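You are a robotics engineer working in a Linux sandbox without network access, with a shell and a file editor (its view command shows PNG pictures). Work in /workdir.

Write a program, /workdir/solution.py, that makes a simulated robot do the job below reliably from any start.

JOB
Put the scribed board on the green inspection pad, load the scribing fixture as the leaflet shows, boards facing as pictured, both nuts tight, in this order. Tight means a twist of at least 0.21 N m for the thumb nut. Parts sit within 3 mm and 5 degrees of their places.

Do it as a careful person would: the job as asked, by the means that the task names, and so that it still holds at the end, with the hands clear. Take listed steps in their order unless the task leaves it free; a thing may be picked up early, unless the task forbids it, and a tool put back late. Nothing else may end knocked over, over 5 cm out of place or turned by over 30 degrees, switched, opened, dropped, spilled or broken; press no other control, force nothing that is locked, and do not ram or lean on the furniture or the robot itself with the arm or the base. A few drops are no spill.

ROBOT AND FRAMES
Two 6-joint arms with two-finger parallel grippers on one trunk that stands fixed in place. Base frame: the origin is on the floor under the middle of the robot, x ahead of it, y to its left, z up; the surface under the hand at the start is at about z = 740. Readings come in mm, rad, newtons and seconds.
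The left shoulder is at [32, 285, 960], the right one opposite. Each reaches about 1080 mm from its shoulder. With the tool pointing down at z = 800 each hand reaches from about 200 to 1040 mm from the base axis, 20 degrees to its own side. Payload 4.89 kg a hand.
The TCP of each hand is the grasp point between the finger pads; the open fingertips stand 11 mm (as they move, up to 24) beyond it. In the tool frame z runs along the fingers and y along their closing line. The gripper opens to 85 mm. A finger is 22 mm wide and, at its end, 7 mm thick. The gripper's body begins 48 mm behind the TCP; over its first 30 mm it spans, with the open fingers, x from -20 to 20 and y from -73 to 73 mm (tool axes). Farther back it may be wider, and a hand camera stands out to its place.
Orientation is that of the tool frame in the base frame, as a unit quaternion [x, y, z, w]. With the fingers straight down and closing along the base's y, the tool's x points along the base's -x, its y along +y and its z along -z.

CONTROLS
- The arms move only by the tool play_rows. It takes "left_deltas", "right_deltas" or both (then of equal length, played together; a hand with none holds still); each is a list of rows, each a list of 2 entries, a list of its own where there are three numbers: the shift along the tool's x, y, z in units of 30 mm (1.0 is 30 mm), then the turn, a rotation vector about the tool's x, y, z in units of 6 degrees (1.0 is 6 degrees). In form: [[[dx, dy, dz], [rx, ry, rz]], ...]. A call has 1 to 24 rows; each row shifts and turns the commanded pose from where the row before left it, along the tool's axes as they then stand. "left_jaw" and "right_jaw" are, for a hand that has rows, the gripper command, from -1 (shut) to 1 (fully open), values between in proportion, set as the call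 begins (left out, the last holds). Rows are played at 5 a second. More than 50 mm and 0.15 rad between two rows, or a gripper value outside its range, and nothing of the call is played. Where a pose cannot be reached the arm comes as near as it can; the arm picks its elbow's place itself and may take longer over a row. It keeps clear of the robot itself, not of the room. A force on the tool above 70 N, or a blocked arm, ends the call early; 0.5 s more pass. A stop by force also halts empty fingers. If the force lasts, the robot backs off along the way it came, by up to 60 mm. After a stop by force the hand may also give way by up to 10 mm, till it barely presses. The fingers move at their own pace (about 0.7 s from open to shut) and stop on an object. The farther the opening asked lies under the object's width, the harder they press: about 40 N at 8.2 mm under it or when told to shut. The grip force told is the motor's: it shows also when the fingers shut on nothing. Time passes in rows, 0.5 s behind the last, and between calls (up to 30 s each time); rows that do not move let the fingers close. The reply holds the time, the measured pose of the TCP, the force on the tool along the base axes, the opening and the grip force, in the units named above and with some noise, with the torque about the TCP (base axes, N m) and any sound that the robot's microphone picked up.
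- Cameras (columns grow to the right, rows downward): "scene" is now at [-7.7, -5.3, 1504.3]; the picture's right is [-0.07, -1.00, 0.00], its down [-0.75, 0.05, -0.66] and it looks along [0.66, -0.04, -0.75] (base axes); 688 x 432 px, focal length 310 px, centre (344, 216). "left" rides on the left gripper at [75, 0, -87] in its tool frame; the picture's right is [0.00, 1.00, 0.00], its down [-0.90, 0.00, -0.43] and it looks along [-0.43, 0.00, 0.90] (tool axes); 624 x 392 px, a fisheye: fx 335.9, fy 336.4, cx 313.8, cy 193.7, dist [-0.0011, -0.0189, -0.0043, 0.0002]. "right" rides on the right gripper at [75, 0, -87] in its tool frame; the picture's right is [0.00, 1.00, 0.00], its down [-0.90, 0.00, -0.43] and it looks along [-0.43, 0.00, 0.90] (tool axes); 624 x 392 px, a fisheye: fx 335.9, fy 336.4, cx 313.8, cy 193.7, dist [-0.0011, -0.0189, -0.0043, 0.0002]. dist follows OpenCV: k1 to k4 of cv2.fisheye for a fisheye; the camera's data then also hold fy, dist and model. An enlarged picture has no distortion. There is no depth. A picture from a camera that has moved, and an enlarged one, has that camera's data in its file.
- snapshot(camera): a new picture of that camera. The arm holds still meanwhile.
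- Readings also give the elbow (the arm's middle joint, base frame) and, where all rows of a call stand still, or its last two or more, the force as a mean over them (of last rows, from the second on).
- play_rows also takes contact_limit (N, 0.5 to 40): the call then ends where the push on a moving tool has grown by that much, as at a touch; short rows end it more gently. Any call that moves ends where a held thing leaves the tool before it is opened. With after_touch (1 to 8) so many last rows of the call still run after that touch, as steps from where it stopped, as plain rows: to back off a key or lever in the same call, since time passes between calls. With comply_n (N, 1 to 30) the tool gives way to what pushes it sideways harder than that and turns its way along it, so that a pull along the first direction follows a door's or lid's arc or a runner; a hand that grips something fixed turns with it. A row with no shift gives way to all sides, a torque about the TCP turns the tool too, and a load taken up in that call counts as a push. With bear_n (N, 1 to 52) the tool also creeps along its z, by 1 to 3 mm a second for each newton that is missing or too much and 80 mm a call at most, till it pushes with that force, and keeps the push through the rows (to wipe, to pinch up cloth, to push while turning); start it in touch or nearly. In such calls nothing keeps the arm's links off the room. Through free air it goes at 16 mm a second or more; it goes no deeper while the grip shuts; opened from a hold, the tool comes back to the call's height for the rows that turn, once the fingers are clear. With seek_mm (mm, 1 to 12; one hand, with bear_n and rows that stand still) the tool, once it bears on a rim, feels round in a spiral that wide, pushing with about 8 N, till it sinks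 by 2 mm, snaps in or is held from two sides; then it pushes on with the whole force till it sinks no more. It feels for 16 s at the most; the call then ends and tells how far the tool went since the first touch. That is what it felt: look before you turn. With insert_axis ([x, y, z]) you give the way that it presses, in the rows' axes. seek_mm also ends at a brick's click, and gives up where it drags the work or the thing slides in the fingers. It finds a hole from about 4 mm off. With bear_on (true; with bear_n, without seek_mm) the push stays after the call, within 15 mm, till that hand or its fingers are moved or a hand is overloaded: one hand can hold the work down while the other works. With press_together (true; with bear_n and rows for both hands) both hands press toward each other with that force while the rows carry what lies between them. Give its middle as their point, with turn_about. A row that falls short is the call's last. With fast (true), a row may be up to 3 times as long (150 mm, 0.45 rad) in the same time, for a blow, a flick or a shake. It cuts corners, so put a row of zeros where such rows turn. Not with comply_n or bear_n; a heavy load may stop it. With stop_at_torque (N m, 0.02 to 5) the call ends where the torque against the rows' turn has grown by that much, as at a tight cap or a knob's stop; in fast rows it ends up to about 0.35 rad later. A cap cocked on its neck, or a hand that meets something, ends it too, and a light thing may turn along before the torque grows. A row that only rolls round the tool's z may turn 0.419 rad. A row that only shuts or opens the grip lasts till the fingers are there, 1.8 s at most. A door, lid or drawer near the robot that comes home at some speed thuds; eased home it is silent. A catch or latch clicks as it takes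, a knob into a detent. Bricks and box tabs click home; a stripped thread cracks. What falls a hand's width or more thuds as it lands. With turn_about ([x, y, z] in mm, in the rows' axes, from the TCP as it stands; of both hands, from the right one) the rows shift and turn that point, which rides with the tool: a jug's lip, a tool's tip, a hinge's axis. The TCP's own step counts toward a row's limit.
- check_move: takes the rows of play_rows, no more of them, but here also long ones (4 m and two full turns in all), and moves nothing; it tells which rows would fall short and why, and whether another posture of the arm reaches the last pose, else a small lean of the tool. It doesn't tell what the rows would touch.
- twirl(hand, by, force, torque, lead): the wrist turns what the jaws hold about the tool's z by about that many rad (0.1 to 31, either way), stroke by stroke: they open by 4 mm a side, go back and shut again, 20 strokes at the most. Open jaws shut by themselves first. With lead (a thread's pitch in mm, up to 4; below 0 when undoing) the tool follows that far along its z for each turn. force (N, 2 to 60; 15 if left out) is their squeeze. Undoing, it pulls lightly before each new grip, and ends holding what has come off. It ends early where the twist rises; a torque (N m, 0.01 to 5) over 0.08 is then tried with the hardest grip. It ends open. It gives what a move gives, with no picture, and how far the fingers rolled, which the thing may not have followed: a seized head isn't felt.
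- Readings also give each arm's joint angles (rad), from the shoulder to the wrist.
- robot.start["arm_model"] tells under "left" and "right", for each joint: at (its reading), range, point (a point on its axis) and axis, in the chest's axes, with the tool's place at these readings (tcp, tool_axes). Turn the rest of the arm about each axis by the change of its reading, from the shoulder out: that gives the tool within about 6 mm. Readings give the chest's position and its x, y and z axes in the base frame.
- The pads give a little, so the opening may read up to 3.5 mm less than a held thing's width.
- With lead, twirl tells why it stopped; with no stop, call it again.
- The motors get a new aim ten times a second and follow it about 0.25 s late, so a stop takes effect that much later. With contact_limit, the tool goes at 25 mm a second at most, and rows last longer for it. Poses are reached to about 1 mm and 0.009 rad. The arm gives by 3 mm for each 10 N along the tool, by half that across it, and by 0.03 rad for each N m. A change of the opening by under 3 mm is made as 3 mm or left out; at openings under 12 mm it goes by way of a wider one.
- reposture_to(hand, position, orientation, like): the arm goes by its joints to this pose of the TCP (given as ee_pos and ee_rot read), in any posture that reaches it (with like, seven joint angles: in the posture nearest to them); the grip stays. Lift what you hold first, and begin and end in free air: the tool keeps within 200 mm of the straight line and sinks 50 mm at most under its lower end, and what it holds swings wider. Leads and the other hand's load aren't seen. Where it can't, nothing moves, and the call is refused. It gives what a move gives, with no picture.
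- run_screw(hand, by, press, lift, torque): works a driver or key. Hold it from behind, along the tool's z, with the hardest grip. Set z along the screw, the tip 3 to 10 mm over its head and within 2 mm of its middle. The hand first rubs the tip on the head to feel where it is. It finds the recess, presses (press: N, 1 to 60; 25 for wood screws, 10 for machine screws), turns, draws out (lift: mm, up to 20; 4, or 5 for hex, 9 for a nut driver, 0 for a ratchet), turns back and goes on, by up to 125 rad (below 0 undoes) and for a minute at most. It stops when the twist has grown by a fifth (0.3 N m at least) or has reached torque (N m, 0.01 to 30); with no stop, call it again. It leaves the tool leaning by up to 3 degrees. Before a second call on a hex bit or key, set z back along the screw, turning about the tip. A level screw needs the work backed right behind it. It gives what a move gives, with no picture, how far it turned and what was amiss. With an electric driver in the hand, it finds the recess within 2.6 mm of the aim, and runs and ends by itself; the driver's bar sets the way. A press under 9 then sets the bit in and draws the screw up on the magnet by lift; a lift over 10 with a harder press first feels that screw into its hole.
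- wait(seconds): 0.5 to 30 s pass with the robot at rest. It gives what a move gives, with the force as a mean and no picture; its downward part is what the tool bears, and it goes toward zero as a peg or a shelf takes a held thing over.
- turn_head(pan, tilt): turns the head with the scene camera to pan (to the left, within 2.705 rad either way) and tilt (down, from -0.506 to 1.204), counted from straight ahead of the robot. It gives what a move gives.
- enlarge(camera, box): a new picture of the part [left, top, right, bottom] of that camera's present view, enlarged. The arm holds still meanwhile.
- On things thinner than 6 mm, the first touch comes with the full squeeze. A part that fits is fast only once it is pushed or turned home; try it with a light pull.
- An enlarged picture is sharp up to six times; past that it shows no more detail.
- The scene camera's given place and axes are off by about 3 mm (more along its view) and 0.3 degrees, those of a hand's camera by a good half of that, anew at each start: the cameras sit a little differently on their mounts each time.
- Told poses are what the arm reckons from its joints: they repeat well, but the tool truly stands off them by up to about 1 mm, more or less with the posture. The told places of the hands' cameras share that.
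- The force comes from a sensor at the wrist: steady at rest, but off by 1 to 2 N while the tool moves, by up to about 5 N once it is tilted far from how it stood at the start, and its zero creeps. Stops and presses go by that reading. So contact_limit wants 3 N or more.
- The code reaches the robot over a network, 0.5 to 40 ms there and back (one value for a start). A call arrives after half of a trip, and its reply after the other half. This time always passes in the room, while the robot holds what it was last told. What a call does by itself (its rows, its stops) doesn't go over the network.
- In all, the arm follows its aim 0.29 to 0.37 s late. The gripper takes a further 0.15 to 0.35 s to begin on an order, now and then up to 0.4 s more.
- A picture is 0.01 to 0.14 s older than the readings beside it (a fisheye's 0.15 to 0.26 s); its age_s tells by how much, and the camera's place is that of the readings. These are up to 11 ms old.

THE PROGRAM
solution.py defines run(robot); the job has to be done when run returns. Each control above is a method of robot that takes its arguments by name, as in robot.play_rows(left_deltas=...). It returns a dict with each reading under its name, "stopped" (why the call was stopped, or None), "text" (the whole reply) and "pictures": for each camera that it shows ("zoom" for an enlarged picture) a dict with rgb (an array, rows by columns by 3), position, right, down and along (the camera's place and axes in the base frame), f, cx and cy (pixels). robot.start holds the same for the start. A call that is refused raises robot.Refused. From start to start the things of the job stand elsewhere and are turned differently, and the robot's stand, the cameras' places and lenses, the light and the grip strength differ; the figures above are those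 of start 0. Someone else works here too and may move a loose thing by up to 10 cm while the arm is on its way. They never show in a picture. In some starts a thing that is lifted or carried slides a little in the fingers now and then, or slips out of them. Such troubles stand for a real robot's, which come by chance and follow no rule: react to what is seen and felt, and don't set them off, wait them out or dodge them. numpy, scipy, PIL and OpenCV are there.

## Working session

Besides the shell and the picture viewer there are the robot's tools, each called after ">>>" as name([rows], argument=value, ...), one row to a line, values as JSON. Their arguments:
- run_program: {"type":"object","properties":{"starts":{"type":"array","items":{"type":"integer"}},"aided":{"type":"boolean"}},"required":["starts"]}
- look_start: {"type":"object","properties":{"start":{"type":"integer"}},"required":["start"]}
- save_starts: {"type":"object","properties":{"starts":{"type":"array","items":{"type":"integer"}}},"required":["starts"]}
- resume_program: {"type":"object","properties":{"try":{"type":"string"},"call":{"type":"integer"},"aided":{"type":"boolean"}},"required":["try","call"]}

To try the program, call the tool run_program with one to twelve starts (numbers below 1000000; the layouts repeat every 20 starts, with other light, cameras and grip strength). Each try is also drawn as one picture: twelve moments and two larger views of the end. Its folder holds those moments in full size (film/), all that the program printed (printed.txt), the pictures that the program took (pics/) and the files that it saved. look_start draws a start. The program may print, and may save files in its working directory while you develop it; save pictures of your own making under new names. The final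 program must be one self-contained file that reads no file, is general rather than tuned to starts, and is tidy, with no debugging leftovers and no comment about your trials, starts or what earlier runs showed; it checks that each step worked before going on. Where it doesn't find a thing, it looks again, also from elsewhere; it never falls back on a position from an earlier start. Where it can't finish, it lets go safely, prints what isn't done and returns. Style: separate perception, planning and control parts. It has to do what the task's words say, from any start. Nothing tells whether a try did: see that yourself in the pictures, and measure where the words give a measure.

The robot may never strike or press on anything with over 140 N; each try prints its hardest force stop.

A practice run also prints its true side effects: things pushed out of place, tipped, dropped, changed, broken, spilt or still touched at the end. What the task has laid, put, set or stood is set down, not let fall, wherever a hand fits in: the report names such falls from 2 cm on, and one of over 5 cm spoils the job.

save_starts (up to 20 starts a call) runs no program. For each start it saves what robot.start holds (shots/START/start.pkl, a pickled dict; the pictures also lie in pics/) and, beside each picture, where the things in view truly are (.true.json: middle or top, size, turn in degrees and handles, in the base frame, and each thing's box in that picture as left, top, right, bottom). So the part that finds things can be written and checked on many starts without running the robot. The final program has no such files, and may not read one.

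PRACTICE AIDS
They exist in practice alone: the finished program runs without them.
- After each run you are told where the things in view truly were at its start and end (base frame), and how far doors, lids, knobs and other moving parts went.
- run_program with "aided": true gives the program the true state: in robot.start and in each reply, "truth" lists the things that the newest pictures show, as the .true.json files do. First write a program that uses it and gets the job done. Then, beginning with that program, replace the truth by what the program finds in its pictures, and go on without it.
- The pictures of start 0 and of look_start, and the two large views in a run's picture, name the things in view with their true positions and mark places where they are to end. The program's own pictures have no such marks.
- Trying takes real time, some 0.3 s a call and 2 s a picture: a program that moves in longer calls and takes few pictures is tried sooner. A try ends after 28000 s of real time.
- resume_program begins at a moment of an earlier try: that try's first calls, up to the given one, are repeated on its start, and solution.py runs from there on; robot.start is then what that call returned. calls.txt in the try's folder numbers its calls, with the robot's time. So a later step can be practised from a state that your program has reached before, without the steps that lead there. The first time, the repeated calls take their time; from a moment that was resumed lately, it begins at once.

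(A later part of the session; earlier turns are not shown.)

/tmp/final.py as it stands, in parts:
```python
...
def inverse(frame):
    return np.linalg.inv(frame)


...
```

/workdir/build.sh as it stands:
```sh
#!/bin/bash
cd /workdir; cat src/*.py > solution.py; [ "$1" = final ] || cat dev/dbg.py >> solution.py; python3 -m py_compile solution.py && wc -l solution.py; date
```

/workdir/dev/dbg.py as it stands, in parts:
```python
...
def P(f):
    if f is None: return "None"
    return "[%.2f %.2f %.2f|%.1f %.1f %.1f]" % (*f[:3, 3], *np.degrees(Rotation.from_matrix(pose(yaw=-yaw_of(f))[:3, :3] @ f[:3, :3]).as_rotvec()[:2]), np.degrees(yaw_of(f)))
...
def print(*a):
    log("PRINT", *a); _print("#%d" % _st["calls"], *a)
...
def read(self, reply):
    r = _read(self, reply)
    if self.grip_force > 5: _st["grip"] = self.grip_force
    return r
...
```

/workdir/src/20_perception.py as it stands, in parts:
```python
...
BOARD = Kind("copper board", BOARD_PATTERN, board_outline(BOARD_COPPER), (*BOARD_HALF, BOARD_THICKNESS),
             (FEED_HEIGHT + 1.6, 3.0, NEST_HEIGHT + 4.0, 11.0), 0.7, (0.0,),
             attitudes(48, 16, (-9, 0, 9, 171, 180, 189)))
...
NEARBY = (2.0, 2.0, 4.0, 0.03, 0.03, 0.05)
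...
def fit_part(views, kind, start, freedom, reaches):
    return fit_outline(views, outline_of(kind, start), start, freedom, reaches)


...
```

```bash
cd /workdir && cat src/30_planning.py
```

```text
# =============================================================================
# Planning: routes, grasps and free places
# =============================================================================

TRAVEL_Z = TABLE_Z + 110.0
LOOK_Z, CLOSE_Z = TABLE_Z + 170.0, TABLE_Z + 125.0
PAIR, TRIANGLE = ((0, -40), (0, 40)), ((0, -40), (0, 40), (-50, 0))
PARKING = {"left": (440.0, 400.0, TABLE_Z + 360.0), "right": (440.0, -430.0, TABLE_Z + 360.0)}

# The last, slow stretch on a part's way down to its place.
LEAD_IN = {BOARD.name: 7.0, SCRIBED.name: 10.0, PIN.name: 16.0, MASK.name: 32.0, NUT.name: 11.5}


def hand_pose(position, yaw=0.0):
    return pose(position, yaw) @ POINT_DOWN


def hand_yaw(tool):
    return yaw_of(tool @ POINT_DOWN)


def lean_of(tool):
    return tilt_of(tool @ POINT_DOWN)


class Arm:
    """What the arm's model tells about a pose of the tool: wrist, last joint and reach."""

    def __init__(self, model, chest):
        points, side = np.add(model["point"], chest), np.array(model["axis"][1])
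        tool = pose(np.add(model["tcp"], chest))
        tool[:3, :3] = np.transpose(model["tool_axes"])
        last_link = apply(inverse(tool), points[-2])
        self.base, self.back, self.link = points[0], last_link[2], np.hypot(*last_link[:2])
        self.offset = (points[-2] - self.base) @ side
        self.reach = sum(np.linalg.norm(np.cross(points[j] - points[i], side)) for i, j in ((1, 3), (3, 4)))
        self.sense = np.sign(model["axis"][-1][2])
        self.limit = min(np.abs(model["range"][-1]))
        self.zero = model["at"][-1] - self.sense * self._roll(tool)

    def _heading(self, tool):
        x, y, _ = apply(tool, (0, 0, self.back)) - self.base
        return np.arctan2(y, x) - np.arcsin(np.clip(self.offset / np.hypot(x, y), -1, 1))

    def _roll(self, tool):
        x, y, _ = pose(yaw=self._heading(tool))[:3, 1] @ tool[:3, :3]
        return np.arctan2(-x, y)

    def last_joint(self, tool):
        return wrap(self.zero + self.sense * self._roll(tool))

    def wrist_points(self, tool):
        """Middles of the wrist's outer and inner housing, and of the forearm's end."""
        outer, side = apply(tool, (0, 0, self.back)), pose(yaw=self._heading(tool))[:3, 1]
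        ahead = np.cross(tool[:3, 2], side)
        inner = outer - self.link * ahead / np.linalg.norm(ahead)
        return np.array([outer, inner, inner - self.offset * side])

    def spare_reach(self, tool):
        return np.hypot(self.reach, self.offset) - np.linalg.norm(self.wrist_points(tool)[1] - self.base)

    def yaw_change(self, start, end):
        """The turn from one pose to another that does not cross the last joint's stop."""
        return (self.sense * (self.last_joint(end) - self.last_joint(start)) +
                self._heading(end) - self._heading(start))


# ---- What is in the way

def slab_points(half, top, centre=(0.0, 0.0), spacing=0.7):
    x, y = np.meshgrid(*(np.linspace(-h, h, int(2 * h / spacing) + 2) for h in half))
    return np.column_stack([x.ravel() + centre[0], y.ravel() + centre[1], np.full(x.size, top)])


def disc_points(radius, top, centre=(0.0, 0.0), spacing=0.7):
    points = slab_points((radius, radius), top, centre, spacing)
    return points[np.linalg.norm(points[:, :2] - centre, axis=1) <= radius + spacing / 2]


@lru_cache
def fixture_points():
    """Points on the fixture's upper surfaces, in its own frame."""
    fence = (FENCE_X[1] - FENCE_X[0]) / 2, BASE_HALF[1]
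    return np.vstack([slab_points(BASE_HALF, BASE_TOP), slab_points(fence, FENCE_TOP, (np.mean(FENCE_X), 0))] +
                     [slab_points((11, 9), -NEST_HEIGHT + 8, (0, y)) for y in (-147, 147)] +
                     [slab_points(NEST_HALF, 0.0, nest) for nest in NESTS] +
                     [disc_points(1.75, GUIDE_TOP, pin) for pin in GUIDE_PINS] +
                     [disc_points(BUSH_RADIUS, BUSH_TOP, bush) for bush in BUSHES] +
                     [disc_points(SPACER_RADIUS, SPACER_TOP, stud) for stud in STUDS] +
                     [disc_points(3.0, STUD_TOP, stud) for stud in STUDS])


def stand_points(board):
    """Points on the pedestal that a board was seen on, and on the feed plate round it."""
    return apply(pose((*board[:2, 3], TABLE_Z + FEED_HEIGHT), yaw_of(board)),
                 np.vstack([slab_points(NEST_HALF, 0.0), slab_points((40, 36), BASE_TOP)]))


def part_points(kind, frame, spacing=0.7):
    """Points that fill a part."""
    half_x, half_y, height = kind.size
    if kind in (NUT, PIN):
        depths = np.linspace(0, -height, int(height / spacing) + 2)
        return apply(frame, np.vstack([disc_points(half_x, z, spacing=min(spacing, 2.0)) for z in depths]))
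    faces = [slab_points((half_x, half_y), z, spacing=spacing) for z in (0.0, -height)]
    return apply(frame, np.vstack(faces + [slab_points(HANDLE_HALF, HANDLE_HEIGHT, spacing=spacing)] * (kind is MASK)))


def box_surfaces(boxes, spacing):
    surfaces = []
    for low, high in boxes:
        ticks = [np.linspace(a, b, int(np.ceil((b - a) / spacing)) + 1) for a, b in zip(low, high)]
        grid = np.stack(np.meshgrid(*ticks), -1).reshape(-1, 3)
        surfaces.append(grid[np.any((grid == low) | (grid == high), axis=1)])
    return np.vstack(surfaces)


@lru_cache
def finger_points(*openings):
    return box_surfaces([box for opening in openings for box in finger_boxes(opening)], 3.7)


def fingertip_points(opening):
    """Points on the end faces of both fingers."""
    return np.vstack([slab_points((FINGER_HALF_WIDTH, 3.5), tip_reach(opening), (0, side * (opening / 2 + 3.5)))
                      for side in (-1, 1)])


@lru_cache
def body_points():
    return box_surfaces(BODY_BOXES + [CAMERA_BOX], 12.0)


class Relief:
    """Heights of what stands on the table, on a grid of 1 mm."""

    def __init__(self, points):
        self._maps = {0: np.full((int(np.ptp(FIELD_X)), int(np.ptp(FIELD_Y))), TABLE_Z, np.float32)}
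        np.maximum.at(self._maps[0], self._cells(points), points[:, 2].astype(np.float32))

    @staticmethod
    def _cells(points):
        return tuple(np.clip(np.round(points[:, axis] - low), 0, high - low - 1).astype(int)
                     for axis, (low, high) in enumerate((FIELD_X, FIELD_Y)))

    def gap(self, points, margin):
        """How far the points stay above all within a margin of them; a negative one overlooks thin things."""
        if margin not in self._maps:
            shape = cv2.getStructuringElement(cv2.MORPH_ELLIPSE if margin < 10 else cv2.MORPH_RECT,
                                              (2 * abs(margin) + 1,) * 2)
            self._maps[margin] = (cv2.dilate if margin > 0 else cv2.erode)(self._maps[0], shape)
        return float((points[:, 2] - self._maps[margin][self._cells(points)]).min())

    def room(self, points):
        """Level distance from each point to the nearest thing on the table."""
        return cv2.distanceTransform(np.uint8(self._maps[0] <= TABLE_Z), cv2.DIST_L2, 3)[self._cells(points)]


def leaflet_clearance(tool, fixture, load=0.0):
    """Distance from the hand, its camera and a load of that radius to the leaflet's zone."""
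    x, y, z = (apply(inverse(fixture) @ tool, HAND_BALLS) + (0, 0, NEST_HEIGHT)).T
    gaps = np.max([LEAFLET_FOOT + LEAFLET_SLOPE * z - x, LEAFLET_SPAN[0] - y, y - LEAFLET_SPAN[1],
                   z - LEAFLET_HEIGHT], axis=0)
    return min((gaps - HAND_RADII).min(), gaps[0] - load)


def wall_clearance(tool, arm, fixture):
    """Distances from hand and wrist to the wall behind and to the wall on the left."""
    balls = np.vstack([apply(tool, HAND_BALLS), arm.wrist_points(tool)]) - fixture[:3, 3]
    return (WALL_X, WALL_Y) - (balls[:, :2] + np.append(HAND_RADII, [WRIST_RADIUS] * 3)[:, None]).max(0)


def ease(tool, arm, fixture):
    """How well a pose suits the arm: each margin that it lacks counts against it, and so do turn and lean."""
    other_hand = PARKING["right" if arm.base[1] > 0 else "left"]
    margins = [(200, arm.limit - abs(arm.last_joint(tool)) - 0.12),
               (2, arm.spare_reach(tool) - 20),
               (0.3, leaflet_clearance(tool, fixture) - 20),
               (3, wall_clearance(tool, arm, fixture).min()),
               (1, np.linalg.norm((arm.wrist_points(tool) - other_hand)[:, :2], axis=1).min() - 210),
               (5, tool[2, 0])]
    return sum(weight * min(margin, 0) for weight, margin in margins) - 0.5 * abs(hand_yaw(tool)) - 2 * lean_of(tool)


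def overlap(tool, openings, relief, arm):
    """How far the hand would have to stay higher to be clear of all on the table."""
    return -min(0.0, relief.gap(apply(tool, finger_points(*openings)), 1),
                relief.gap(apply(tool, body_points()), 8) - 4, relief.gap(arm.wrist_points(tool), 50) - WRIST_RADIUS)


# ---- Routes

def interpolate(start, end, arm, step, turn_step):
    """Poses after start up to end, on a straight line."""
    yaw_change = arm.yaw_change(start, end)
    lean = turn_between(start, pose(yaw=-yaw_change) @ end)
    shift = end[:3, 3] - start[:3, 3]
    count = int(np.ceil(max(np.linalg.norm(shift) / step,
                            (abs(yaw_change) + np.linalg.norm(lean)) / turn_step, 1)))
    poses = []
    for share in np.arange(1, count + 1) / count:
        between = pose(yaw=share * yaw_change) @ pose(turn=share * lean) @ start
        between[:3, 3] = start[:3, 3] + share * shift
        poses.append(between)
    return poses


def route(start, end, arm, fixture, radius=0.0, height=TRAVEL_Z):
    """Waypoints up, across and down; the crossing is drawn back to be in reach and clear of leaflet and walls."""
    height = max(height, min(start[2, 3], end[2, 3]))
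    up, over = (raised(p, max(0.0, height - p[2, 3])) for p in (start, end))
    if fixture is not None and (distance(start, end) > 25 or abs(arm.yaw_change(start, end)) > 0.1):
        room = np.min([wall_clearance(p, arm, fixture) for p in interpolate(up, over, arm, 50.0, 0.25)], axis=0)
        farthest = min(max(up[0, 3], over[0, 3]) + min(room[0], 0), fixture[0, 3] + WALL_X - radius - 30)
        for lane in np.arange(farthest, FIELD_X[0], -15.0):
            back, ahead = (shifted(p, (min(0.0, lane - p[0, 3]), min(room[1], 0), 0)) for p in (up, over))
            crossing = [back] + interpolate(back, ahead, arm, 25.0, 0.25)
            if all(leaflet_clearance(p, fixture, radius) >= 5 and arm.spare_reach(p) >= 8 for p in crossing):
                return [up, back, ahead, over, end]
    return [up, over, end]


def carrying_route(start, end, load, relief, arm, fixture):
    """A route on which hand and load pass just clear of what lies below."""
    points = np.vstack([finger_points(load.width)[::4], body_points()[::3], part_points(load.kind, load.pose, 6.0)])
    height, radius = 0.0, np.hypot(*load.kind.size[:2])
    for _ in range(3):
        crossing = route(start, end, arm, fixture, radius, height)[:-1]
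        for first, second in zip(crossing, crossing[1:]):
            for tool in [first] + interpolate(first, second, arm, 12.0, 0.1):
                swept = apply(tool, points)
                gap = min(relief.gap(swept, 14), swept[:, 2].min() - TABLE_Z - FEED_HEIGHT)
                height = max(height, tool[2, 3] - gap + 9)
    return route(start, end, arm, fixture, radius, height)


def look_poses(place, arm, fixture, height=LOOK_Z, offsets=PAIR):
    """Poses from which the hand's camera sees a place and what lies round it."""
    tools = [hand_pose((place[0] - 10 + x, place[1] + y, height)) for x, y in offsets]
    while True:
        behind, beside = np.min([wall_clearance(tool, arm, fixture) for tool in tools], axis=0)
        too_far = behind < 30 or min(leaflet_clearance(tool, fixture) for tool in tools) < 15
        if not too_far and beside > 0:
            return tools
        tools = [shifted(tool, (-10 * too_far, -10 * (beside <= 0), 0)) for tool in tools]


def own_side(arm, fixture, xs, ys):
    """A grid of places on the table, counted from the fixture with y toward the arm's own side."""
    return np.array([(*(fixture[:2, 3] + (x, y * np.sign(arm.base[1]))), TABLE_Z) for x in xs for y in ys])


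def search_places(arm, near, fixture):
    """Places from which a hand's looks cover its side of the table, the nearest first."""
    places = own_side(arm, fixture, range(-280, 220, 160), range(-110, 550, 160))
    return sorted(places, key=lambda place: np.linalg.norm(place - near))


# ---- Grasps

# A pair of faces to grip: a pose between them, with y along the closing line, in the part's frame.
Pinch = namedtuple("Pinch", "pose width merit")
# A way to hold a part: the tool's pose in the part's frame.
# touch: the fingertips are to go on till they meet what the part lies on.
Hold = namedtuple("Hold", "pose width merit touch")
Grasp = namedtuple("Grasp", "pose width opening touch")
# What a hand holds: the part's pose in the tool frame.
Load = namedtuple("Load", "kind pose width")

# Quarter turns from upright in which a part can be put down, with their merit.
RESTS = {PIN.name: {0: 0, 2: 0, 1: -12, -1: -12}, NUT.name: {0: 0, 1: -12, -1: -12, 2: -24}}


def pinches(kind):
    if kind is MASK:
        return [Pinch(pose((0, 0, HANDLE_HEIGHT), yaw + np.pi / 2), 2 * HANDLE_HALF[0], 0.0) for yaw in HALF_TURNS]
    if kind is NUT:
        return [Pinch(pose((0, 0, -NUT_RIM / 2), yaw), 2 * NUT_RADIUS, 0.0) for yaw in ANY_TURN]
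    if kind is PIN:
        by_the_ends = pose((4.2, 0, -PIN_LENGTH / 2), turn=(0, -np.pi / 2, 0))
        return ([Pinch(pose((0, 0, -z), yaw), 2 * PIN_RADIUS, -0.2 * abs(z - 20))
                 for yaw in ANY_TURN for z in (12, 20, 28)] +
                [Pinch(by_the_ends @ pose((0, y, 0), yaw + np.pi / 2), PIN_LENGTH, -0.5 * abs(y))
                 for yaw in HALF_TURNS for y in range(-9, 10, 3)])
    return ([Pinch(pose((x, 0, 0), yaw), 2 * BOARD_HALF[1], -0.2 * abs(x))
             for yaw in HALF_TURNS for x in range(-20, 21, 5)] +
            [Pinch(pose((0, y, 0), yaw + np.pi / 2), 2 * BOARD_HALF[0], -2 - 0.2 * abs(y))
             for yaw in HALF_TURNS for y in range(-12, 13, 4)])


def approaches(kind):
    """Leans about the closing line, with how far the fingertips go past the pinch, and their merit.

    A board on a bare top can be held only by the pads' corners, with the hand leaning.
    """
    if kind is MASK:
        return [(0.0, HANDLE_HEIGHT - 3, 0.0)]
    if kind in (PIN, NUT):
        straight = [(0.0, 0.0, 10.0)] if kind is PIN else [(0.0, depth, 10 + 0.5 * depth) for depth in (5, 2, -1)]
        return straight + [(lean, depth, 0.5 * depth) for lean in degrees(30, 331, 15)
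                           for depth in ((4.2, 2.5) if kind is PIN else (8.0, 4.0))]
    return ([(0.0, depth, 8 + 0.5 * depth) for depth in ((6.0, 4.0) if kind is SCRIBED else (8.5, 6.0, 4.0))] +
            [(lean, depth, 1.5 * depth - 5) for lean in np.radians([-45, -25, 25, 45]) for depth in (5.0, 3.0, 1.4)])


def holds(kind, part):
    """The ways to hold a part that lies so, with the hand coming from above."""
    ways = approaches(kind)
    leans = {lean: pose(turn=(0, lean, 0)) @ POINT_DOWN for lean, _, _ in ways}
    for pinch in pinches(kind):
        for lean, depth, merit in ways:
            turned = pinch.pose @ leans[lean]
            down = -part[2, :3] @ turned[:3, :3]
            if down[2] < 0.48 or abs(down[1]) > 0.75:
                continue
            corner = np.array([FINGER_HALF_WIDTH * np.sign(down[0]) * bool(lean), 0, tip_reach(pinch.width)])
            way = down * (1, 0, 1) / np.hypot(down[0], down[2]) if lean else np.array([0, 0, 1.0])
            touch = bool(lean) and depth < 4.5
            yield Hold(turned @ pose(depth * way - corner), pinch.width, pinch.merit + merit, touch)


def rests(load):
    """Poses of the tool, with their merit, at which its load rests on a level top at the origin."""
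    if abs(load.pose[1, 2]) > 0.7:
        return
    closing_along_y = pose(yaw=np.arctan2(*load.pose[1, :2]))
    for quarters, merit in RESTS.get(load.kind.name, {0: 0}).items():
        part = pose(turn=(0, quarters * np.pi / 2, 0))
        box = box_points(load.kind, part, 0.0)
        tool = shifted(part, -np.append(box.mean(0)[:2], box[:, 2].min())) @ closing_along_y @ inverse(load.pose)
        if tool[2, 2] < -0.48 and apply(tool, body_points())[:, 2].min() > 6:
            yield tool, merit


def plan_placing(load, goal, arm, fixture):
    """Of the tool's poses that have the load at its goal, the one that suits the arm best."""
    return max((goal @ pose(yaw=yaw) @ inverse(load.pose) for yaw in load.kind.twins),
               key=lambda tool: ease(tool, arm, fixture))


def can_place(load, tool, relief, arm):
    """Whether the hand can bring its load in at this pose, and let it go."""
    if load.kind in (BOARD, SCRIBED):
        return lean_of(tool) < 1.0 and (load.kind is SCRIBED or
                                        overlap(tool, (load.width, load.width + 6), relief, arm) < 0.5)
    return lean_of(tool) < 0.12


def plan_grasp(kind, part, goal, relief, arm, fixture, failed):
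    """The best grasp, by its hold, its room, and how it suits the arm here and at the goal."""
    best, best_merit = None, -np.inf
    for hold in sorted(holds(kind, part), key=lambda hold: -hold.merit):
        tool, load = part @ hold.pose, Load(kind, inverse(hold.pose), hold.width)
        merit = hold.merit - 10 * sum(np.linalg.norm(turn_between(tool, other)) < 0.3 and distance(tool, other) < 8
                                      for other in failed)
        if merit > best_merit:
            merit += ease(tool, arm, fixture)
        if merit > best_merit:
            merit += max((worth for _, worth in rests(load)), default=-30)
        if merit > best_merit and kind is BOARD:
            there = goal @ hold.pose
            merit += (2 * ease(there, arm, fixture) - 15 * (not can_place(load, there, relief, arm)) -
                      4 * (relief.gap(apply(there, finger_points(hold.width, hold.width + 6)), 3) < -0.5))
        for play in (12.0, 6.0):
            if merit <= best_merit:
                break
            openings = hold.width, hold.width + play
            fingers = apply(tool, finger_points(*openings))
            total = (merit - 12 * overlap(tool, openings, relief, arm) - 0.15 * (12 - play) -
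                     sum(cost for margin, cost in ((2, 4), (4, 2), (7, 1)) if relief.gap(fingers, margin) < -0.5))
            if total > best_merit:
                best, best_merit = Grasp(tool, *openings, hold.touch or relief.gap(fingers, 1) < 1.0), total
    return best


def approach(kind, part, grasp):
    """The direction in which the fingers come down beside a part, and from how far back."""
    closing = grasp.pose[:3, 1]
    way_in = closing * closing[2] - (0, 0, 1)
    way_in /= np.linalg.norm(way_in)
    tips = apply(grasp.pose, finger_points(grasp.width))
    return way_in, (part_points(kind, part, 5.0)[:, 2].max() + 12 - tips[:, 2].min()) / -way_in[2]


def as_held(kind, part, width):
    """The load of a hand; a round part's frame is spun to have its y along the closing line."""
    return Load(kind, part @ pose(yaw=-np.arctan2(*part[1, :2]) * (kind in (PIN, NUT))), width)


def plan_setting_down(load, tool, relief, arm, fixture):
    """The tool's pose with its load put down on a bare stretch of the table nearby, upright if it can be."""
    spots = own_side(arm, fixture, range(-240, 20, 20), range(-60, 400, 20))
    room = relief.room(spots) - np.hypot(*load.kind.size[:2])
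    spot = spots[np.argmax(np.minimum(room, 60) - 0.05 * np.linalg.norm(spots - tool[:3, 3], axis=1))]
    options = [(pose(spot, yaw) @ rest, merit) for rest, merit in rests(load) for yaw in degrees(0, 360, 15)]
    return max(options or [(hand_pose(spot + (0, 0, tip_reach(load.width))), 0)],
               key=lambda option: option[1] + ease(option[0], arm, fixture) -
               overlap(raised(option[0], 10), (load.width + 11,), relief, arm))[0]


# ---- Judging what is seen

def resting(kind, frame, relief):
    """A measured pose without the small errors that would leave the part askew or afloat."""
    if tilt_of(frame) < ASKEW:
        frame = levelled(frame)
    elif kind is PIN and tilt_of(frame) > LYING:
        middle = pose(middle_of(PIN))
        rocked = [frame @ middle @ pose(turn=(0, angle, 0)) @ inverse(middle) for angle in degrees(-10, 11, 1)]
        frame = max(rocked, key=lambda pin: relief.gap(part_points(PIN, pin, 2.0), -1) -
                    2 * abs(pin[2, 2] - frame[2, 2]))
    points = part_points(kind, frame, 2.0)
    sunk, afloat = -relief.gap(points, -2), relief.gap(points, 1)
    least = 0.2 if kind is PIN else 1.0
    return raised(frame, sunk if least < sunk < 5 else -afloat if least < afloat < 5 else 0.0)


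def is_seated(kind, part, goal):
    twist = min(abs(wrap(yaw_of(part) - yaw_of(goal) - yaw)) for yaw in kind.twins)
    return (distance(part, goal) < (2.8 if kind is SCRIBED else 2.2) and abs(part[2, 3] - goal[2, 3]) < 2.0 and
            tilt_of(part) < 0.06 and twist < 0.06)


def is_same(kind, seen, known):
    """Whether what is seen from afar is a part whose pose is known; only boards can lie on each other."""
    offset = middle_of(kind, seen) - middle_of(kind, known)
    if kind in (BOARD, SCRIBED):
        return np.hypot(*offset[:2]) < 4 and abs(offset[2]) < 5 and tilt_of(inverse(known) @ seen) < 0.09
    return np.linalg.norm(offset) < 9


def on_stand(board, fixture):
    """Whether a board lies on one of the feed plate's pedestals."""
    return (tilt_of(board) < ASKEW and abs(board[2, 3] - TABLE_Z - FEED_HEIGHT - BOARD_THICKNESS) < 2.5 and
            distance(board, fixture) > 180)


def in_the_way(nut, fixture, pad):
    """Whether a loose nut lies where boards, mask or the scribed board have to go."""
    return bool(in_rectangles(*apply(inverse(fixture), nut[:3, 3])[:2], [(0, 0, *BASE_HALF)], NUT_RADIUS + 3) or
                distance(nut, pad) < 60)
```

```bash
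cd /workdir && sed -n 320,428p src/20_perception.py; cat dev/dbg.py; cat dev/ed.py; ls runs | tail -12; ls runs/049_start18 | head -30
```

```text
def nut_outline(eye):
    """The knurled rim and the boss under it, with the bore of the end that faces the eye."""
    rim, boss = (NUT_RADIUS, -0.4, -NUT_RIM), (BOSS_RADIUS, -NUT_RIM, -NUT_HEIGHT)
    edges = (clear_of(cylinder_edges(eye, *rim, "yellowness", 1, 1.2), eye, *boss) +
             clear_of(cylinder_edges(eye, *boss, "yellowness", 1, 1.2), eye, *rim))
    aside = np.hypot(*eye[:2])
    if abs(eye[2]) > 0.4 * aside:
        edges.append(arc_edges((0, 0, -NUT_HEIGHT * (eye[2] < 0)), NUT_BORE, "yellowness", -1, 30))
    return edges


def standing_pin_outline(eye):
    """The chamfered head and the upper flanks; the mirror-like rest shows no dependable edges."""
    return ([arc_edges((0, 0, -PIN_CHAMFER), PIN_RADIUS, "grey", 0, 36),
             arc_edges((0, 0, 0), PIN_RADIUS - PIN_CHAMFER, "grey", 0, 36)] +
            cylinder_edges(eye, PIN_RADIUS, -PIN_CHAMFER, -28.0, "grey", 0, 2.0)[2:])


def lying_pin_outline(eye):
    """The flanks, and the near side of the rims at both ends."""
    ends = -PIN_CHAMFER, PIN_CHAMFER - PIN_LENGTH
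    rims = [arc_edges((0, 0, end), PIN_RADIUS, "grey", 0, 16, np.arctan2(eye[1], eye[0]), 1.0) for end in ends]
    return ([rim._replace(outward=rim.outward + (0, 0, 5)) for rim in rims] +
            cylinder_edges(eye, PIN_RADIUS, *ends, "grey", 0, 1.5)[2:])


def outline_in_view(view, frame, outline):
    """The points of an outline that a view can show, and which of all points they are.

    With them come their pixels, the outward normals in the picture, their channels and signs.
    """
    parts = [e for e in outline(apply(inverse(frame), view.eye)) if len(e.points)]
    points, along, outward = (np.vstack([e[k] for e in parts]) for k in range(3))
    names = np.concatenate([[e.channel] * len(e.points) for e in parts])
    signs = np.concatenate([[e.sign] * len(e.points) for e in parts])
    seen = view.sees(apply(frame, points))
    points, along, outward, names, signs = (a[seen] for a in (points, along, outward, names, signs))
    pixels = view.project(apply(frame, points))
    normals = (view.project(apply(frame, points + 0.05 * along)) - pixels)[:, ::-1] * (1, -1)
    normals /= np.linalg.norm(normals, axis=1, keepdims=True) + 1e-12
    normals *= np.sign(np.sum(normals * (view.project(apply(frame, points + 0.05 * outward)) - pixels), 1))[:, None]
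    return seen, points, pixels, normals, names, signs


def find_edge_points(view, frame, outline, reach):
    """Search the picture across each visible outline point for its edge.

    Returns which points are visible and, for those, the points, the pixels found,
    the normals in the picture, the edges' signs and which of them have an edge.
    """
    seen, points, pixels, normals, names, signs = outline_in_view(view, frame, outline)
    tangents = normals[:, ::-1] * (1, -1)
    span = int(np.ceil(reach * view.scale(frame[:3, 3]))) + 2
    steps = np.arange(-span - 1, span + 2)
    profiles = np.zeros((len(points), len(steps)))
    for name in set(names):
        rows = names == name
        for aside in (-2, 0, 2):
            middle = pixels[rows] + aside * tangents[rows]
            profiles[rows] += sample(view.channel(name), middle[:, None] + steps[:, None] * normals[rows, None]) / 3
    slopes = profiles[:, :-2] - profiles[:, 2:]
    slopes = np.where(signs[:, None] == 0, abs(slopes), slopes * signs[:, None])
    peaks = (slopes[:, 1:-1] >= slopes[:, :-2]) & (slopes[:, 1:-1] >= slopes[:, 2:])
    merit = peaks * slopes[:, 1:-1] * np.exp(-(steps[2:-2] / span) ** 2)
    best, rows = merit.argmax(1) + 1, np.arange(len(points))
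    before, peak, after = slopes[rows, best - 1], slopes[rows, best], slopes[rows, best + 1]
    offsets = steps[best + 1] + np.clip(0.5 * (before - after) / (before - 2 * peak + after - 1e-9), -1, 1)
    found = (merit.max(1, initial=0) > 0) & (peak > np.where(signs == 0, 3.0, 6.0))
    return seen, points, pixels + offsets[:, None] * normals, normals, signs, found


def fit_outline(views, outline, start, freedom, reaches):
    """Move a pose till its outline lies on the edges in the pictures.

    freedom gives how far the pose may be off at the start: shifts along and
    turns about its own axes. Support is the share of the visible outline with an edge.
    """
    freedom = np.append(freedom, 0.5)
    change, support = np.zeros(7), 0.0

    def placed(values):
        return start @ pose(values[:3], turn=values[3:6])

    for reach in reaches:
        searches = [(view, *find_edge_points(view, placed(change), outline, reach)) for view in views]
        found = np.concatenate([search[-1] for search in searches])
        if found.sum() < 15:
            return Fit(start, 0.0, 0.0)
        pixel = 1.0 / np.mean([view.scale(start[:3, 3]) for view in views])

        def misses(values):
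            frame = placed(values)
            return pixel * np.concatenate(
                [np.sum((view.project(apply(frame, points)) - pixels) * normals, 1) + signs * values[6]
                 for view, _, points, pixels, normals, signs, _ in searches])[found]

        width = max(0.2 * reach, 0.7 * pixel)
        for _ in range(4):
            miss = misses(change)
            slopes = np.column_stack([(misses(change + step) - miss) / 1e-5 for step in 1e-5 * np.eye(7)])
            weights = 1.0 / (1.0 + (miss / width) ** 2) ** 2 / (3 * width) ** 2
            normal = slopes.T @ (slopes * weights[:, None]) + np.diag(freedom ** -2.0)
            change = change - np.linalg.solve(normal, slopes.T @ (weights * miss) + change / freedom ** 2)
        support = np.sum(abs(misses(change)) < max(0.25, 1.2 * pixel)) / len(found)
    return Fit(placed(change), float(support), np.mean([search[1].mean() for search in searches]))


def sweep(views, outline, middle, attitudes, places, cell):


# ---- development aids
import pickle, time as _time
np.set_printoptions(precision=2, suppress=True, linewidth=220)
_st = {"n": 0, "calls": 0, "t": 0}
_logf = open("log.txt", "w")
def P(f):
    if f is None: return "None"
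    return "[%.2f %.2f %.2f|%.1f %.1f %.1f]" % (*f[:3, 3], *np.degrees(Rotation.from_matrix(pose(yaw=-yaw_of(f))[:3, :3] @ f[:3, :3]).as_rotvec()[:2]), np.degrees(yaw_of(f)))
_print = print
def log(*a):
    _print("#%d %.0fs" % (_st["calls"], _st["t"]), *[round(float(x), 2) if isinstance(x, (float, np.floating)) else x for x in a], flush=True, file=_logf)
def print(*a):
    log("PRINT", *a); _print("#%d" % _st["calls"], *a)
def _savev(view, name, kind=None, frames=()):
    im = np.clip(view.rgb, 0, 255).astype(np.uint8)[..., ::-1].copy()
    for frame in frames:
        for e in outline_of(kind, frame)(apply(inverse(frame), view.eye)):
            pts = apply(frame, e.points)
            if len(pts):
                for (u, v), s in zip(view.project(pts), view.sees(pts)):
                    if abs(u) < 2000 and abs(v) < 2000:
                        cv2.circle(im, (int(u * 16), int(v * 16)), 16, (0, 255, 0) if s else (0, 0, 255), -1, cv2.LINE_AA, 4)
    name = "d%03d_%s" % (_st["calls"], name)
    cv2.imwrite(name + ".jpg", im, [cv2.IMWRITE_JPEG_QUALITY, 80])
    lens = {k: v for k, v in view.lens.items() if k != "rgb"}
    pickle.dump(dict(call=_st["calls"], lens=lens, pose=view.pose, tool=view.tool, opening=view.opening, frames=list(frames), kind=kind and kind.name,
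                     gains=np.mean(view.rgb, (0, 1)) / np.mean(view.lens["rgb"], (0, 1))), open(name + ".pkl", "wb"))
_fits = []
_fit_outline = fit_outline
def fit_outline(*a, **k):
    f = _fit_outline(*a, **k); _fits.append(round(f.support, 2)); return f
_measure = measure
def measure(view, kind, expected, *a, **k):
    _fits.clear(); r = _measure(view, kind, expected, *a, **k)
    log("measure", kind.name.split()[-1], P(r), "rel", P(None if r is None else inverse(expected) @ r), _fits,
        "tool", P(None if r is None else POINT_DOWN @ inverse(view.tool) @ r), "open", view.opening)
    _savev(view, "m_" + kind.name.split()[-1], kind, [expected if r is None else r]); return r
_recognise = recognise
def recognise(views, kind, centre, half, *a, **k):
    t = _time.process_time(); r = _recognise(views, kind, centre, half, *a, **k)
    log("recognise", kind.name.split()[-1], np.round(centre[:2]), half, ["%s %.2f" % (P(f.pose), f.support) for f in r], "cpu", _time.process_time() - t)
    for i, view in enumerate(views): _savev(view, "r%d_" % i + kind.name.split()[-1], kind, [f.pose for f in r if f.support > DOUBTFUL])
    return r
_standing_pins = standing_pins
def standing_pins(views, *a):
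    _fits.clear(); r = _standing_pins(views, *a)
    log("standing", ["%s %.2f" % (P(f.pose), f.support) for f in r], _fits)
    for i, view in enumerate(views): _savev(view, "r%d_standing" % i, PIN, [f.pose for f in r])
    return r
_calibrate = calibrate
def calibrate(s, f):
    r = _calibrate(s, f); log("calib", [len(x[1]) for x in s], P(r[0]), P(r[1]), r[2]); return r
_plan_grasp = plan_grasp
def plan_grasp(kind, part, *a, **k):
    t = _time.process_time(); g = _plan_grasp(kind, part, *a, **k)
    log("grasp", kind.name, P(part), *(("->", P(g.pose @ POINT_DOWN), "dz", g.pose[2, 3] - part[2, 3], [round(float(x), 1) for x in g[1:]], "ov", overlap(g.pose, g[1:3], a[1], a[2])) if g else ()), "cpu", _time.process_time() - t); return g
def _wrap(cls, name, show):
    f = getattr(cls, name)
    def g(self, *a, **k):
        r = f(self, *a, **k); show(self, r, *a, **k); return r
    setattr(cls, name, g)
_wrap(Bench, "survey", lambda s, r, kinds, *a, **k: log("survey", P(s.fixture), {k.name.split()[-1] + str(i): np.round(f[:2, 3]).tolist() for k in kinds for i, f in enumerate(s.seen[k.name])}))
_wrap(Hand, "feel", lambda s, r, t, *a, **k: log("feel", r, s.pose[:3, 3] - t[:3, 3], s.force))
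_wrap(Hand, "press", lambda s, r, *a, **k: log("press", a, k, P(s.pose @ POINT_DOWN), s.force))
_wrap(Hand, "twirl", lambda s, r, *a, **k: log("twirl", k, r, P(s.pose @ POINT_DOWN), _st.get("extra")))
class _Spy:
    def __init__(s, robot):
        s._r = robot; s.start = robot.start; s.Refused = robot.Refused; s.last = {}
    def __getattr__(s, name):
        f = getattr(s._r, name)
        def call(**kw):
            r = f(**kw); _st["calls"] += 1; _st["t"] = r.get("time_s", _st["t"])
            txt = r["text"]; _st["truth"] = r.get("truth")
            _st["extra"] = [l for l in txt.split("\n") if l.startswith(("fingers", "strokes"))]
            if r.get("stopped") and "changed by as much" not in r["stopped"] and name != "twirl": log("STOP", r["stopped"], r.get("left_ee_pos"), r.get("right_ee_pos"))
            for l in txt.split("\n"):
                if "sound" in l or "heard" in l: log("SOUND", l)
            return r
        return call
_KINDS = {k.name: k for k in list(globals().values()) if isinstance(k, Kind)}
import io, base64, zlib
class _Pk(pickle.Pickler):
    def persistent_id(s, o):
        if isinstance(o, _Spy): return "robot"
        if isinstance(o, Kind): return o.name
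def _state(job):
    objs = dict(bench=job.bench, left=job.left, right=job.right, lh=job.left.hand, rh=job.right.hand, lc=job.left.hand.camera, rc=job.right.hand.camera, sc=job.bench.camera)
    st = {}
    for n, o in objs.items():
        st[n] = {k: (("Load", *v) if isinstance(v, Load) else ({**v, "rgb": np.zeros(v["rgb"].shape[:2] + (0,))} if k == "lens" else (vars(v) if k == "arm" else v))) for k, v in vars(o).items() if k not in ("robot", "hands", "camera", "hand", "bench")}
    st["loaded"] = job.loaded
    return st
def _checkpoint():
    job = _st.get("job")
    if job is not None:
        with open("state%03d.pkl" % _st["calls"], "wb") as f: _Pk(f).dump((len(job.steps), _st["calls"], _state(job)))
        log("checkpoint")
def _restore(spy, blob):
    class U(pickle.Unpickler):
        def persistent_load(s, i): return spy if i == "robot" else _KINDS[i]
    n, _st["calls"], st = U(io.BytesIO(zlib.decompress(base64.b64decode(blob)))).load()
    new = lambda c: c.__new__(c)
    objs = dict(bench=new(Bench), left=new(Worker), right=new(Worker), lh=new(Hand), rh=new(Hand), lc=new(Camera), rc=new(Camera), sc=new(Camera))
    for name, o in objs.items():
        for k, v in st[name].items():
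            if k == "arm": w = new(Arm); vars(w).update(v); v = w
            if isinstance(v, tuple) and v and isinstance(v[0], str) and v[0] == "Load": v = Load(*v[1:])
            setattr(o, k, v)
        o.robot = spy
    b = objs["bench"]; b.hands = objs["lh"], objs["rh"]; b.camera = objs["sc"]
    for w, h, c in (("left", "lh", "lc"), ("right", "rh", "rc")):
        objs[w].hand, objs[w].bench, objs[h].camera = objs[h], b, objs[c]
    g = globals(); keep = g["Hand"], g["Bench"], g["Worker"]
    g["Hand"] = lambda r, side: objs[side[0] + "h"]; g["Bench"] = lambda *a: b; g["Worker"] = lambda h, *a: objs[h.side]
    job = _Job(spy); g["Hand"], g["Bench"], g["Worker"] = keep
    job.steps = job.steps[len(job.steps) - n:]; job.loaded = st["loaded"]
    return job
for _n in ("find", "recover"):
    def _mk(f):
        def g(self, *a, **k):
            _checkpoint(); return f(self, *a, **k)
        return g
    setattr(Worker, _n, _mk(getattr(Worker, _n)))
_Job = Job
_BLOB = None
_HOOK = None
def Job(spy):
    job = _st["job"] = _restore(spy, _BLOB) if _BLOB else _Job(spy)
    if _HOOK: _HOOK(job)
    return job
_run = run
def run(robot):
    _run(_Spy(robot))
def _dump(name, views, **extra):
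    pickle.dump(dict(views=[dict(lens=v.lens, pose=v.pose, tool=v.tool, opening=v.opening, gains=v.rgb.mean((0, 1)) / v.lens["rgb"].mean((0, 1))) for v in views], **extra), open("s%03d_%s.pkl" % (_st["calls"], name), "wb"))
def _drop(w, target, fraction):
    h = w.hand
    way = [h.aim] + carrying_route(h.aim, target, h.load, w.bench.relief(), h.arm, w.fixture)[:-1]
    poses = [p for a, b in zip(way[1:], way[2:]) if not np.allclose(a, b) for p in interpolate(a, b, h.arm, 20.0, 0.14)]
    k = int(fraction * len(poses))
    h.move([way[1]] + poses[:max(k - 2, 0)], 20.1)
    h.follow(poses[max(k - 2, 0):k + 1], 20.1, **{h.side + "_jaw": (h.opening + 3.5) / 42.5 - 1})
    log("DROPPED", P(h.pose @ h.load.pose))
def _sample(w, kind, name):
    h = w.hand; guess = h.pose[:3, 3].copy(); h.load = None
    h.jaws(85); guess[2] = TABLE_Z + 20
    wide, near = [], []
    for y in (-40, 40):
        w.travel(look_pose(guess + (0, y, 0), w.fixture)); wide.append(h.view(guess + corners(140, 140)))
        truth = [t for t in _st["truth"] or [] if kind.name.split()[-1] in str(t.get("name", t)) and "holder" not in str(t)]
    log("truth", [(t.get("centre"), t.get("tilt"), t.get("yaw")) for t in truth])
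    cs = [np.array(t["centre"]) for t in truth if "centre" in t and all(np.linalg.norm(np.array(t["centre"]) - o) > 2 for o in _st.setdefault("old", []) + [f[:3, 3] - (0, 0, k.size[2] / 2) for k, f in w.bench.placed])]
    c = min(cs, key=lambda c: np.linalg.norm(c - guess)) if cs else guess
    _st["old"].append(c)
    for y in (40, -40):
        w.travel(look_pose(c + (0, y, 0), w.fixture, TABLE_Z + 125)); near.append(h.view(c + corners(45, 45)))
    _dump(name, wide + near, guess=guess, truth=c, fixture=w.fixture, placed=[(k.name, f) for k, f in w.bench.placed], seen=w.bench.seen)
    cv2.imwrite("s%03d_%s.jpg" % (_st["calls"], name), np.clip(near[0].rgb, 0, 255).astype(np.uint8)[..., ::-1])
    return c
_follow = Hand.follow
def follow(self, *a, **k):
    r = _follow(self, *a, **k)
    if not r and self._miss() > 3.5: log("MISS", self.side, self.pose[:3, 3] - self.aim[:3, 3], P(self.aim @ POINT_DOWN))
    return r
Hand.follow = follow

_play = Hand._play
def play(self, rows, **k):
    r = _play(self, rows, **k)
    if "wring" in _st: _st["wring"].append((round(float(self.torque[2]), 2), self.opening))
    return r
Hand._play = play
_wring = Hand.wring
def _nutyaw(self):
    self.robot.snapshot(camera="right") if _st.get("truth") is not None else None
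    return [t["yaw"] for t in _st.get("truth") or [] if "nut" in t["name"] and np.linalg.norm(np.array(t["centre"][:2]) - self.pose[:2, 3]) < 10]
def wring(self, *a):
    before = _nutyaw(self); _st["wring"] = []; z = self.torque[2]
    r = _wring(self, *a); w = _st.pop("wring")
    log("wring", r, "zero", z, "yaw", before, _nutyaw(self), "grip", _st.get("grip"), [x[0] for x in w[1:-1]], P(self.pose @ POINT_DOWN))
    return r
Hand.wring = wring
_read = Hand._read
def read(self, reply):
    r = _read(self, reply)
    if self.grip_force > 5: _st["grip"] = self.grip_force
    return r
Hand._read = read
_read2 = Hand._read
def read2(self, reply):
    r = _read2(self, reply)
    if "out of reach" in reply["text"]: log("REACH", [l for l in reply["text"].split("\n") if "out of reach" in l])
    return r
Hand._read = read2
def sub(f,a,b):
    s=open(f).read(); assert s.count(a)==1,(f,s.count(a),a); open(f,'w').write(s.replace(a,b))
g,p,pl,c,t=['/workdir/src/'+n for n in ('10_geometry.py','20_perception.py','30_planning.py','40_control.py','50_task.py')]
045_start2
046_start2
047_start18
048_start2
049_start0
049_start1
049_start10
049_start15
049_start18
049_start2
049_start4
049_start6
calls.txt
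d054_r0_pad.jpg
d054_r0_pad.pkl
d054_r1_pad.jpg
d054_r1_pad.pkl
d058_r0_nut.jpg
d058_r0_nut.pkl
d058_r1_nut.jpg
d058_r1_nut.pkl
d064_r0_nut.jpg
d064_r0_nut.pkl
d064_r1_nut.jpg
d064_r1_nut.pkl
d064_r2_nut.jpg
d064_r2_nut.pkl
d071_r0_pad.jpg
d071_r0_pad.pkl
d071_r1_pad.jpg
d071_r1_pad.pkl
d073_m_board.jpg
d073_m_board.pkl
d077_r0_board.jpg
d077_r0_board.pkl
d077_r1_board.jpg
d077_r1_board.pkl
d081_m_board.jpg
d081_m_board.pkl
d089_m_board.jpg
d089_m_board.pkl
d091_m_board.jpg
```

```bash
cd /workdir && grep -nE '^#(36[0-9]|37[0-9]|38[0-9]) ' runs/049_start18/log.txt | cut -c1-330; sed -n 362,378p runs/049_start18/calls.txt | cut -c1-220; ls runs/049_start18 | grep -E 'd3[67]|state3'; ls dev
```

```text
120:#362 512s measure board None rel None [0.06, 0.3] tool None open 48.8
121:#362 512s checkpoint
122:#368 518s recognise board [751.  43.] 120.0 ['[750.33 -20.19 763.66|-0.6 -0.4 -0.0] 1.00', '[678.34 -19.73 763.95|-0.9 -0.1 -0.1] 1.00', '[751.26 35.95 766.37|-7.1 -0.3 1.2] 1.00', '[677.91 -72.32 764.03|-1.2 -1.5 0.4] 0.60', '[750.44 -72.10 763.34|-0.8 -0.6 -0.0] 0.59'] cpu 4.55
123:#374 527s recognise board [751.  36.] 18 ['[750.73 36.17 767.96|-7.5 0.1 1.1] 0.67'] cpu 3.69
124:#380 535s recognise board [678. -72.] 18 ['[677.87 -84.18 765.17|-0.2 -0.2 0.0] 0.87'] cpu 3.46
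125:#386 543s recognise board [750. -72.] 18 ['[751.01 -83.50 764.32|0.2 -1.1 -0.2] 0.77'] cpu 3.75
362 512.5 s enlarge
363 514.1 s play_rows
364 515.1 s wait
365 516.6 s play_rows
366 516.7 s enlarge
367 518.0 s play_rows
368 518.1 s enlarge
369 524.0 s play_rows
370 524.1 s enlarge
371 525.4 s play_rows
372 525.5 s enlarge
373 526.8 s play_rows
374 526.8 s enlarge
375 532.4 s play_rows
376 532.4 s enlarge
377 533.7 s play_rows
378 533.8 s enlarge
d362_m_board.jpg
d362_m_board.pkl
d368_r0_board.jpg
d368_r0_board.pkl
d368_r1_board.jpg
d368_r1_board.pkl
d374_r0_board.jpg
d374_r0_board.pkl
d374_r1_board.jpg
d374_r1_board.pkl
d374_r2_board.jpg
d374_r2_board.pkl
state300.pkl
state327.pkl
state337.pkl
state356.pkl
state362.pkl
dbg.py
e1.py
e2.py
e3.py
e4.py
ed.py
lib0.py
mont.py
off.py
proto1.py
show.py
slide.py
slides.py
sum.py
t_arm.py
t_arm2.py
t_cal.py
t_head.py
t_look.py
t_meas.py
t_pin2.py
t_scene.py
t_steel.py
t_stray.py
t_top.py
t_wall.py
tile.py
util.py
```

```bash
cd /workdir && cat dev/off.py | head -50; ./build.sh final; cp solution.py /tmp/sol_cur.py
```

```text
import sys,os,pickle,glob,time,numpy as np,cv2
os.chdir('/workdir')
exec(''.join(open(f).read() for f in sorted(glob.glob('src/*.py'))))
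from scipy.spatial.transform import Rotation
np.set_printoptions(precision=2, suppress=True, linewidth=220)
def P(f): return "[%.1f %.1f %.1f|t%.0f y%.0f]"%(*f[:3,3],np.degrees(tilt_of(f)),np.degrees(yaw_of(f)))
def mkview(d,rgb=None):
    lens=dict(d['lens']); 
    if rgb is not None: lens['rgb']=rgb
    v=View(lens,d['gains'],tool=d['tool'],opening=d['opening']); v.pose=d['pose']; return v
def draw(view,kind,frames,size=420,crop=None):
    im=np.clip(view.rgb,0,255).astype(np.uint8)[...,::-1].copy()
    for n,frame in enumerate(frames):
        for e in outline_of(kind,frame)(apply(inverse(frame),view.eye)):
            if len(e.points):
                for u,v in view.project(apply(frame,e.points)):
                    if abs(u)<2000 and abs(v)<2000: cv2.circle(im,(int(u*16),int(v*16)),14,(0,255,0) if n==0 else (0,0,255),-1,cv2.LINE_AA,4)
    return cv2.resize(im,(size,size),interpolation=cv2.INTER_AREA)
def sheet(ims,cols,name='out/t.jpg'):
    ims=list(ims)+[np.zeros_like(ims[0])]*(-len(ims)%cols)
    cv2.imwrite(name,np.vstack([np.hstack(ims[i:i+cols]) for i in range(0,len(ims),cols)]),[cv2.IMWRITE_JPEG_QUALITY,85])
KN={'pin':PIN,'nut':NUT,'board':BOARD,'mask':MASK}
1988 solution.py
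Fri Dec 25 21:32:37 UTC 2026
```

```bash
cd /workdir && cat > dev/t_multi.py <<'EOF'
exec(open('/workdir/dev/off.py').read())
def load(run,call,names):
    out=[]
    for n in names:
        d=pickle.load(open('runs/%s/d%03d_%s.pkl'%(run,call,n),'rb'))
        im=cv2.imread('runs/%s/d%03d_%s.jpg'%(run,call,n))
        out.append(d)
    return out
run='049_start18'
print(sorted(os.listdir('runs/'+run+'/pics'))[-12:])
EOF
python3 dev/t_multi.py; cat dev/t_meas.py | head -30
```

```text
['760_zoom.json', '760_zoom.png', '762_zoom.json', '762_zoom.png', '769_zoom.json', '769_zoom.png', '773_zoom.json', '773_zoom.png', '775_zoom.json', '775_zoom.png', '779_zoom.json', '779_zoom.png']
exec(open('/workdir/dev/off.py').read())
def load(f):
    d=pickle.load(open(f,'rb')); run=os.path.dirname(f)
    import json
    for j in glob.glob(run+'/pics/*_zoom.json'):
        x=json.load(open(j))
        if np.allclose(x['position'],d['lens']['position'],atol=0.06) and abs(x['cx']-d['lens']['cx'])<0.1 and abs(x['age_s']-d['lens']['age_s'])<0.001:
            return d,mkview(d,cv2.imread(j[:-5]+'.png')[...,::-1].copy())
    raise Exception('no pic')
if __name__=='__main__':
  for f in sys.argv[2:]:
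    d,v=load(f); kind=[k for k in KINDS if k.name==d['kind']][0]; t=time.time()
    e=d['frames'][0]; r=fit_pin([v],e,eval(sys.argv[1])); print(f,P(e),P(r.pose),r.support,time.time()-t)
```

```bash
cd /workdir && cat > dev/t_multi.py <<'EOF'
import sys
src=open('/workdir/dev/t_meas.py').read().split("if __name__")[0]
exec(src)
for run,call in (('049_start18',368),('049_start18',374),('049_start18',380),('049_start18',386),('049_start4',380),('049_start4',386)):
    fs=sorted(glob.glob('runs/%s/d%03d_r?_board.pkl'%(run,call)))
    dv=[load(f) for f in fs]
    if not dv: continue
    for e in dv[0][0]['frames'][:3]:
        print(run,call,P(e))
        for d,v in dv:
            r=fit_part([v],BOARD,e,NEARBY,(2,1,0.5))
            print('   ',np.round(v.tool[:3,3],1),'age',d['lens']['age_s'],(inverse(e)@r.pose)[:3,3],round(r.support,2),round(r.visible,2))
EOF
python3 dev/t_multi.py
```

```text
049_start18 368 [750.3 -20.2 763.7|t1 y-0]
    [740.3  83.9 910.2] age 0.239 [-0.27  0.22  0.46] 1.0 1.0
    [740.5   3.5 909.9] age 0.241 [-0.23  0.05  0.88] 1.0 1.0
049_start18 368 [678.3 -19.7 763.9|t1 y-0]
    [740.3  83.9 910.2] age 0.239 [-0.11  0.29  0.66] 1.0 1.0
    [740.5   3.5 909.9] age 0.241 [-0.01  0.06  1.04] 1.0 1.0
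049_start18 368 [751.3 36.0 766.4|t7 y1]
    [740.3  83.9 910.2] age 0.239 [-0.33  0.08  0.74] 1.0 1.0
    [740.5   3.5 909.9] age 0.241 [-0.15 -0.18  0.59] 1.0 1.0
049_start18 374 [750.7 36.2 768.0|t8 y1]
    [740.7  -3.8 865.1] age 0.212 [ 0.08  0.08 -0.23] 1.0 1.0
    [691.   36.1 865.1] age 0.227 [ 0.18 -0.32 -0.18] 1.0 1.0
    [741.1  76.4 864.8] age 0.218 [ 0.59 -0.01 -0.14] 1.0 1.0
049_start18 380 [677.9 -84.2 765.2|t0 y0]
    [667.6 -31.5 865.3] age 0.229 [-0.08  0.06  0.09] 1.0 1.0
    [617.2 -72.  865.5] age 0.231 [ 0.01 -0.05  0.09] 1.0 1.0
    [ 667.  -112.1  865.3] age 0.212 [0.54 0.   0.02] 1.0 1.0
049_start18 386 [751.0 -83.5 764.3|t1 y-0]
    [690.1 -71.7 865.5] age 0.226 [-0.6   0.    1.09] 1.0 1.0
    [ 740.2 -111.1  865.4] age 0.217 [-0.53 -0.21  1.24] 1.0 1.0
    [740.  -31.5 864.7] age 0.242 [-0.77  0.56  0.96] 1.0 1.0
049_start4 380 [801.8 -19.7 765.6|t0 y0]
    [724.3 -48.6 909.7] age 0.191 [0.18 0.01 0.08] 1.0 1.0
    [725.   31.4 910. ] age 0.192 [-0.07 -0.1  -0.34] 1.0 1.0
049_start4 380 [729.9 -84.1 765.0|t0 y-0]
    [724.3 -48.6 909.7] age 0.191 [0.05 0.06 0.39] 1.0 1.0
    [725.   31.4 910. ] age 0.192 [-0.16 -0.07 -0.12] 1.0 1.0
049_start4 380 [802.1 -84.0 765.0|t0 y0]
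    [724.3 -48.6 909.7] age 0.191 [-0.09  0.04  0.17] 1.0 1.0
    [725.   31.4 910. ] age 0.192 [-0.35 -0.14 -0.3 ] 1.0 0.52
049_start4 386 [741.2 11.2 767.5|t8 y17]
    [730.6  50.9 865.3] age 0.215 [-0.16  0.23  0.7 ] 1.0 1.0
    [680.9  11.3 864.6] age 0.217 [-0.42 -0.19  0.81] 1.0 1.0
    [730.4 -28.5 865. ] age 0.208 [ 0.07 -0.12  0.94] 1.0 1.0
```

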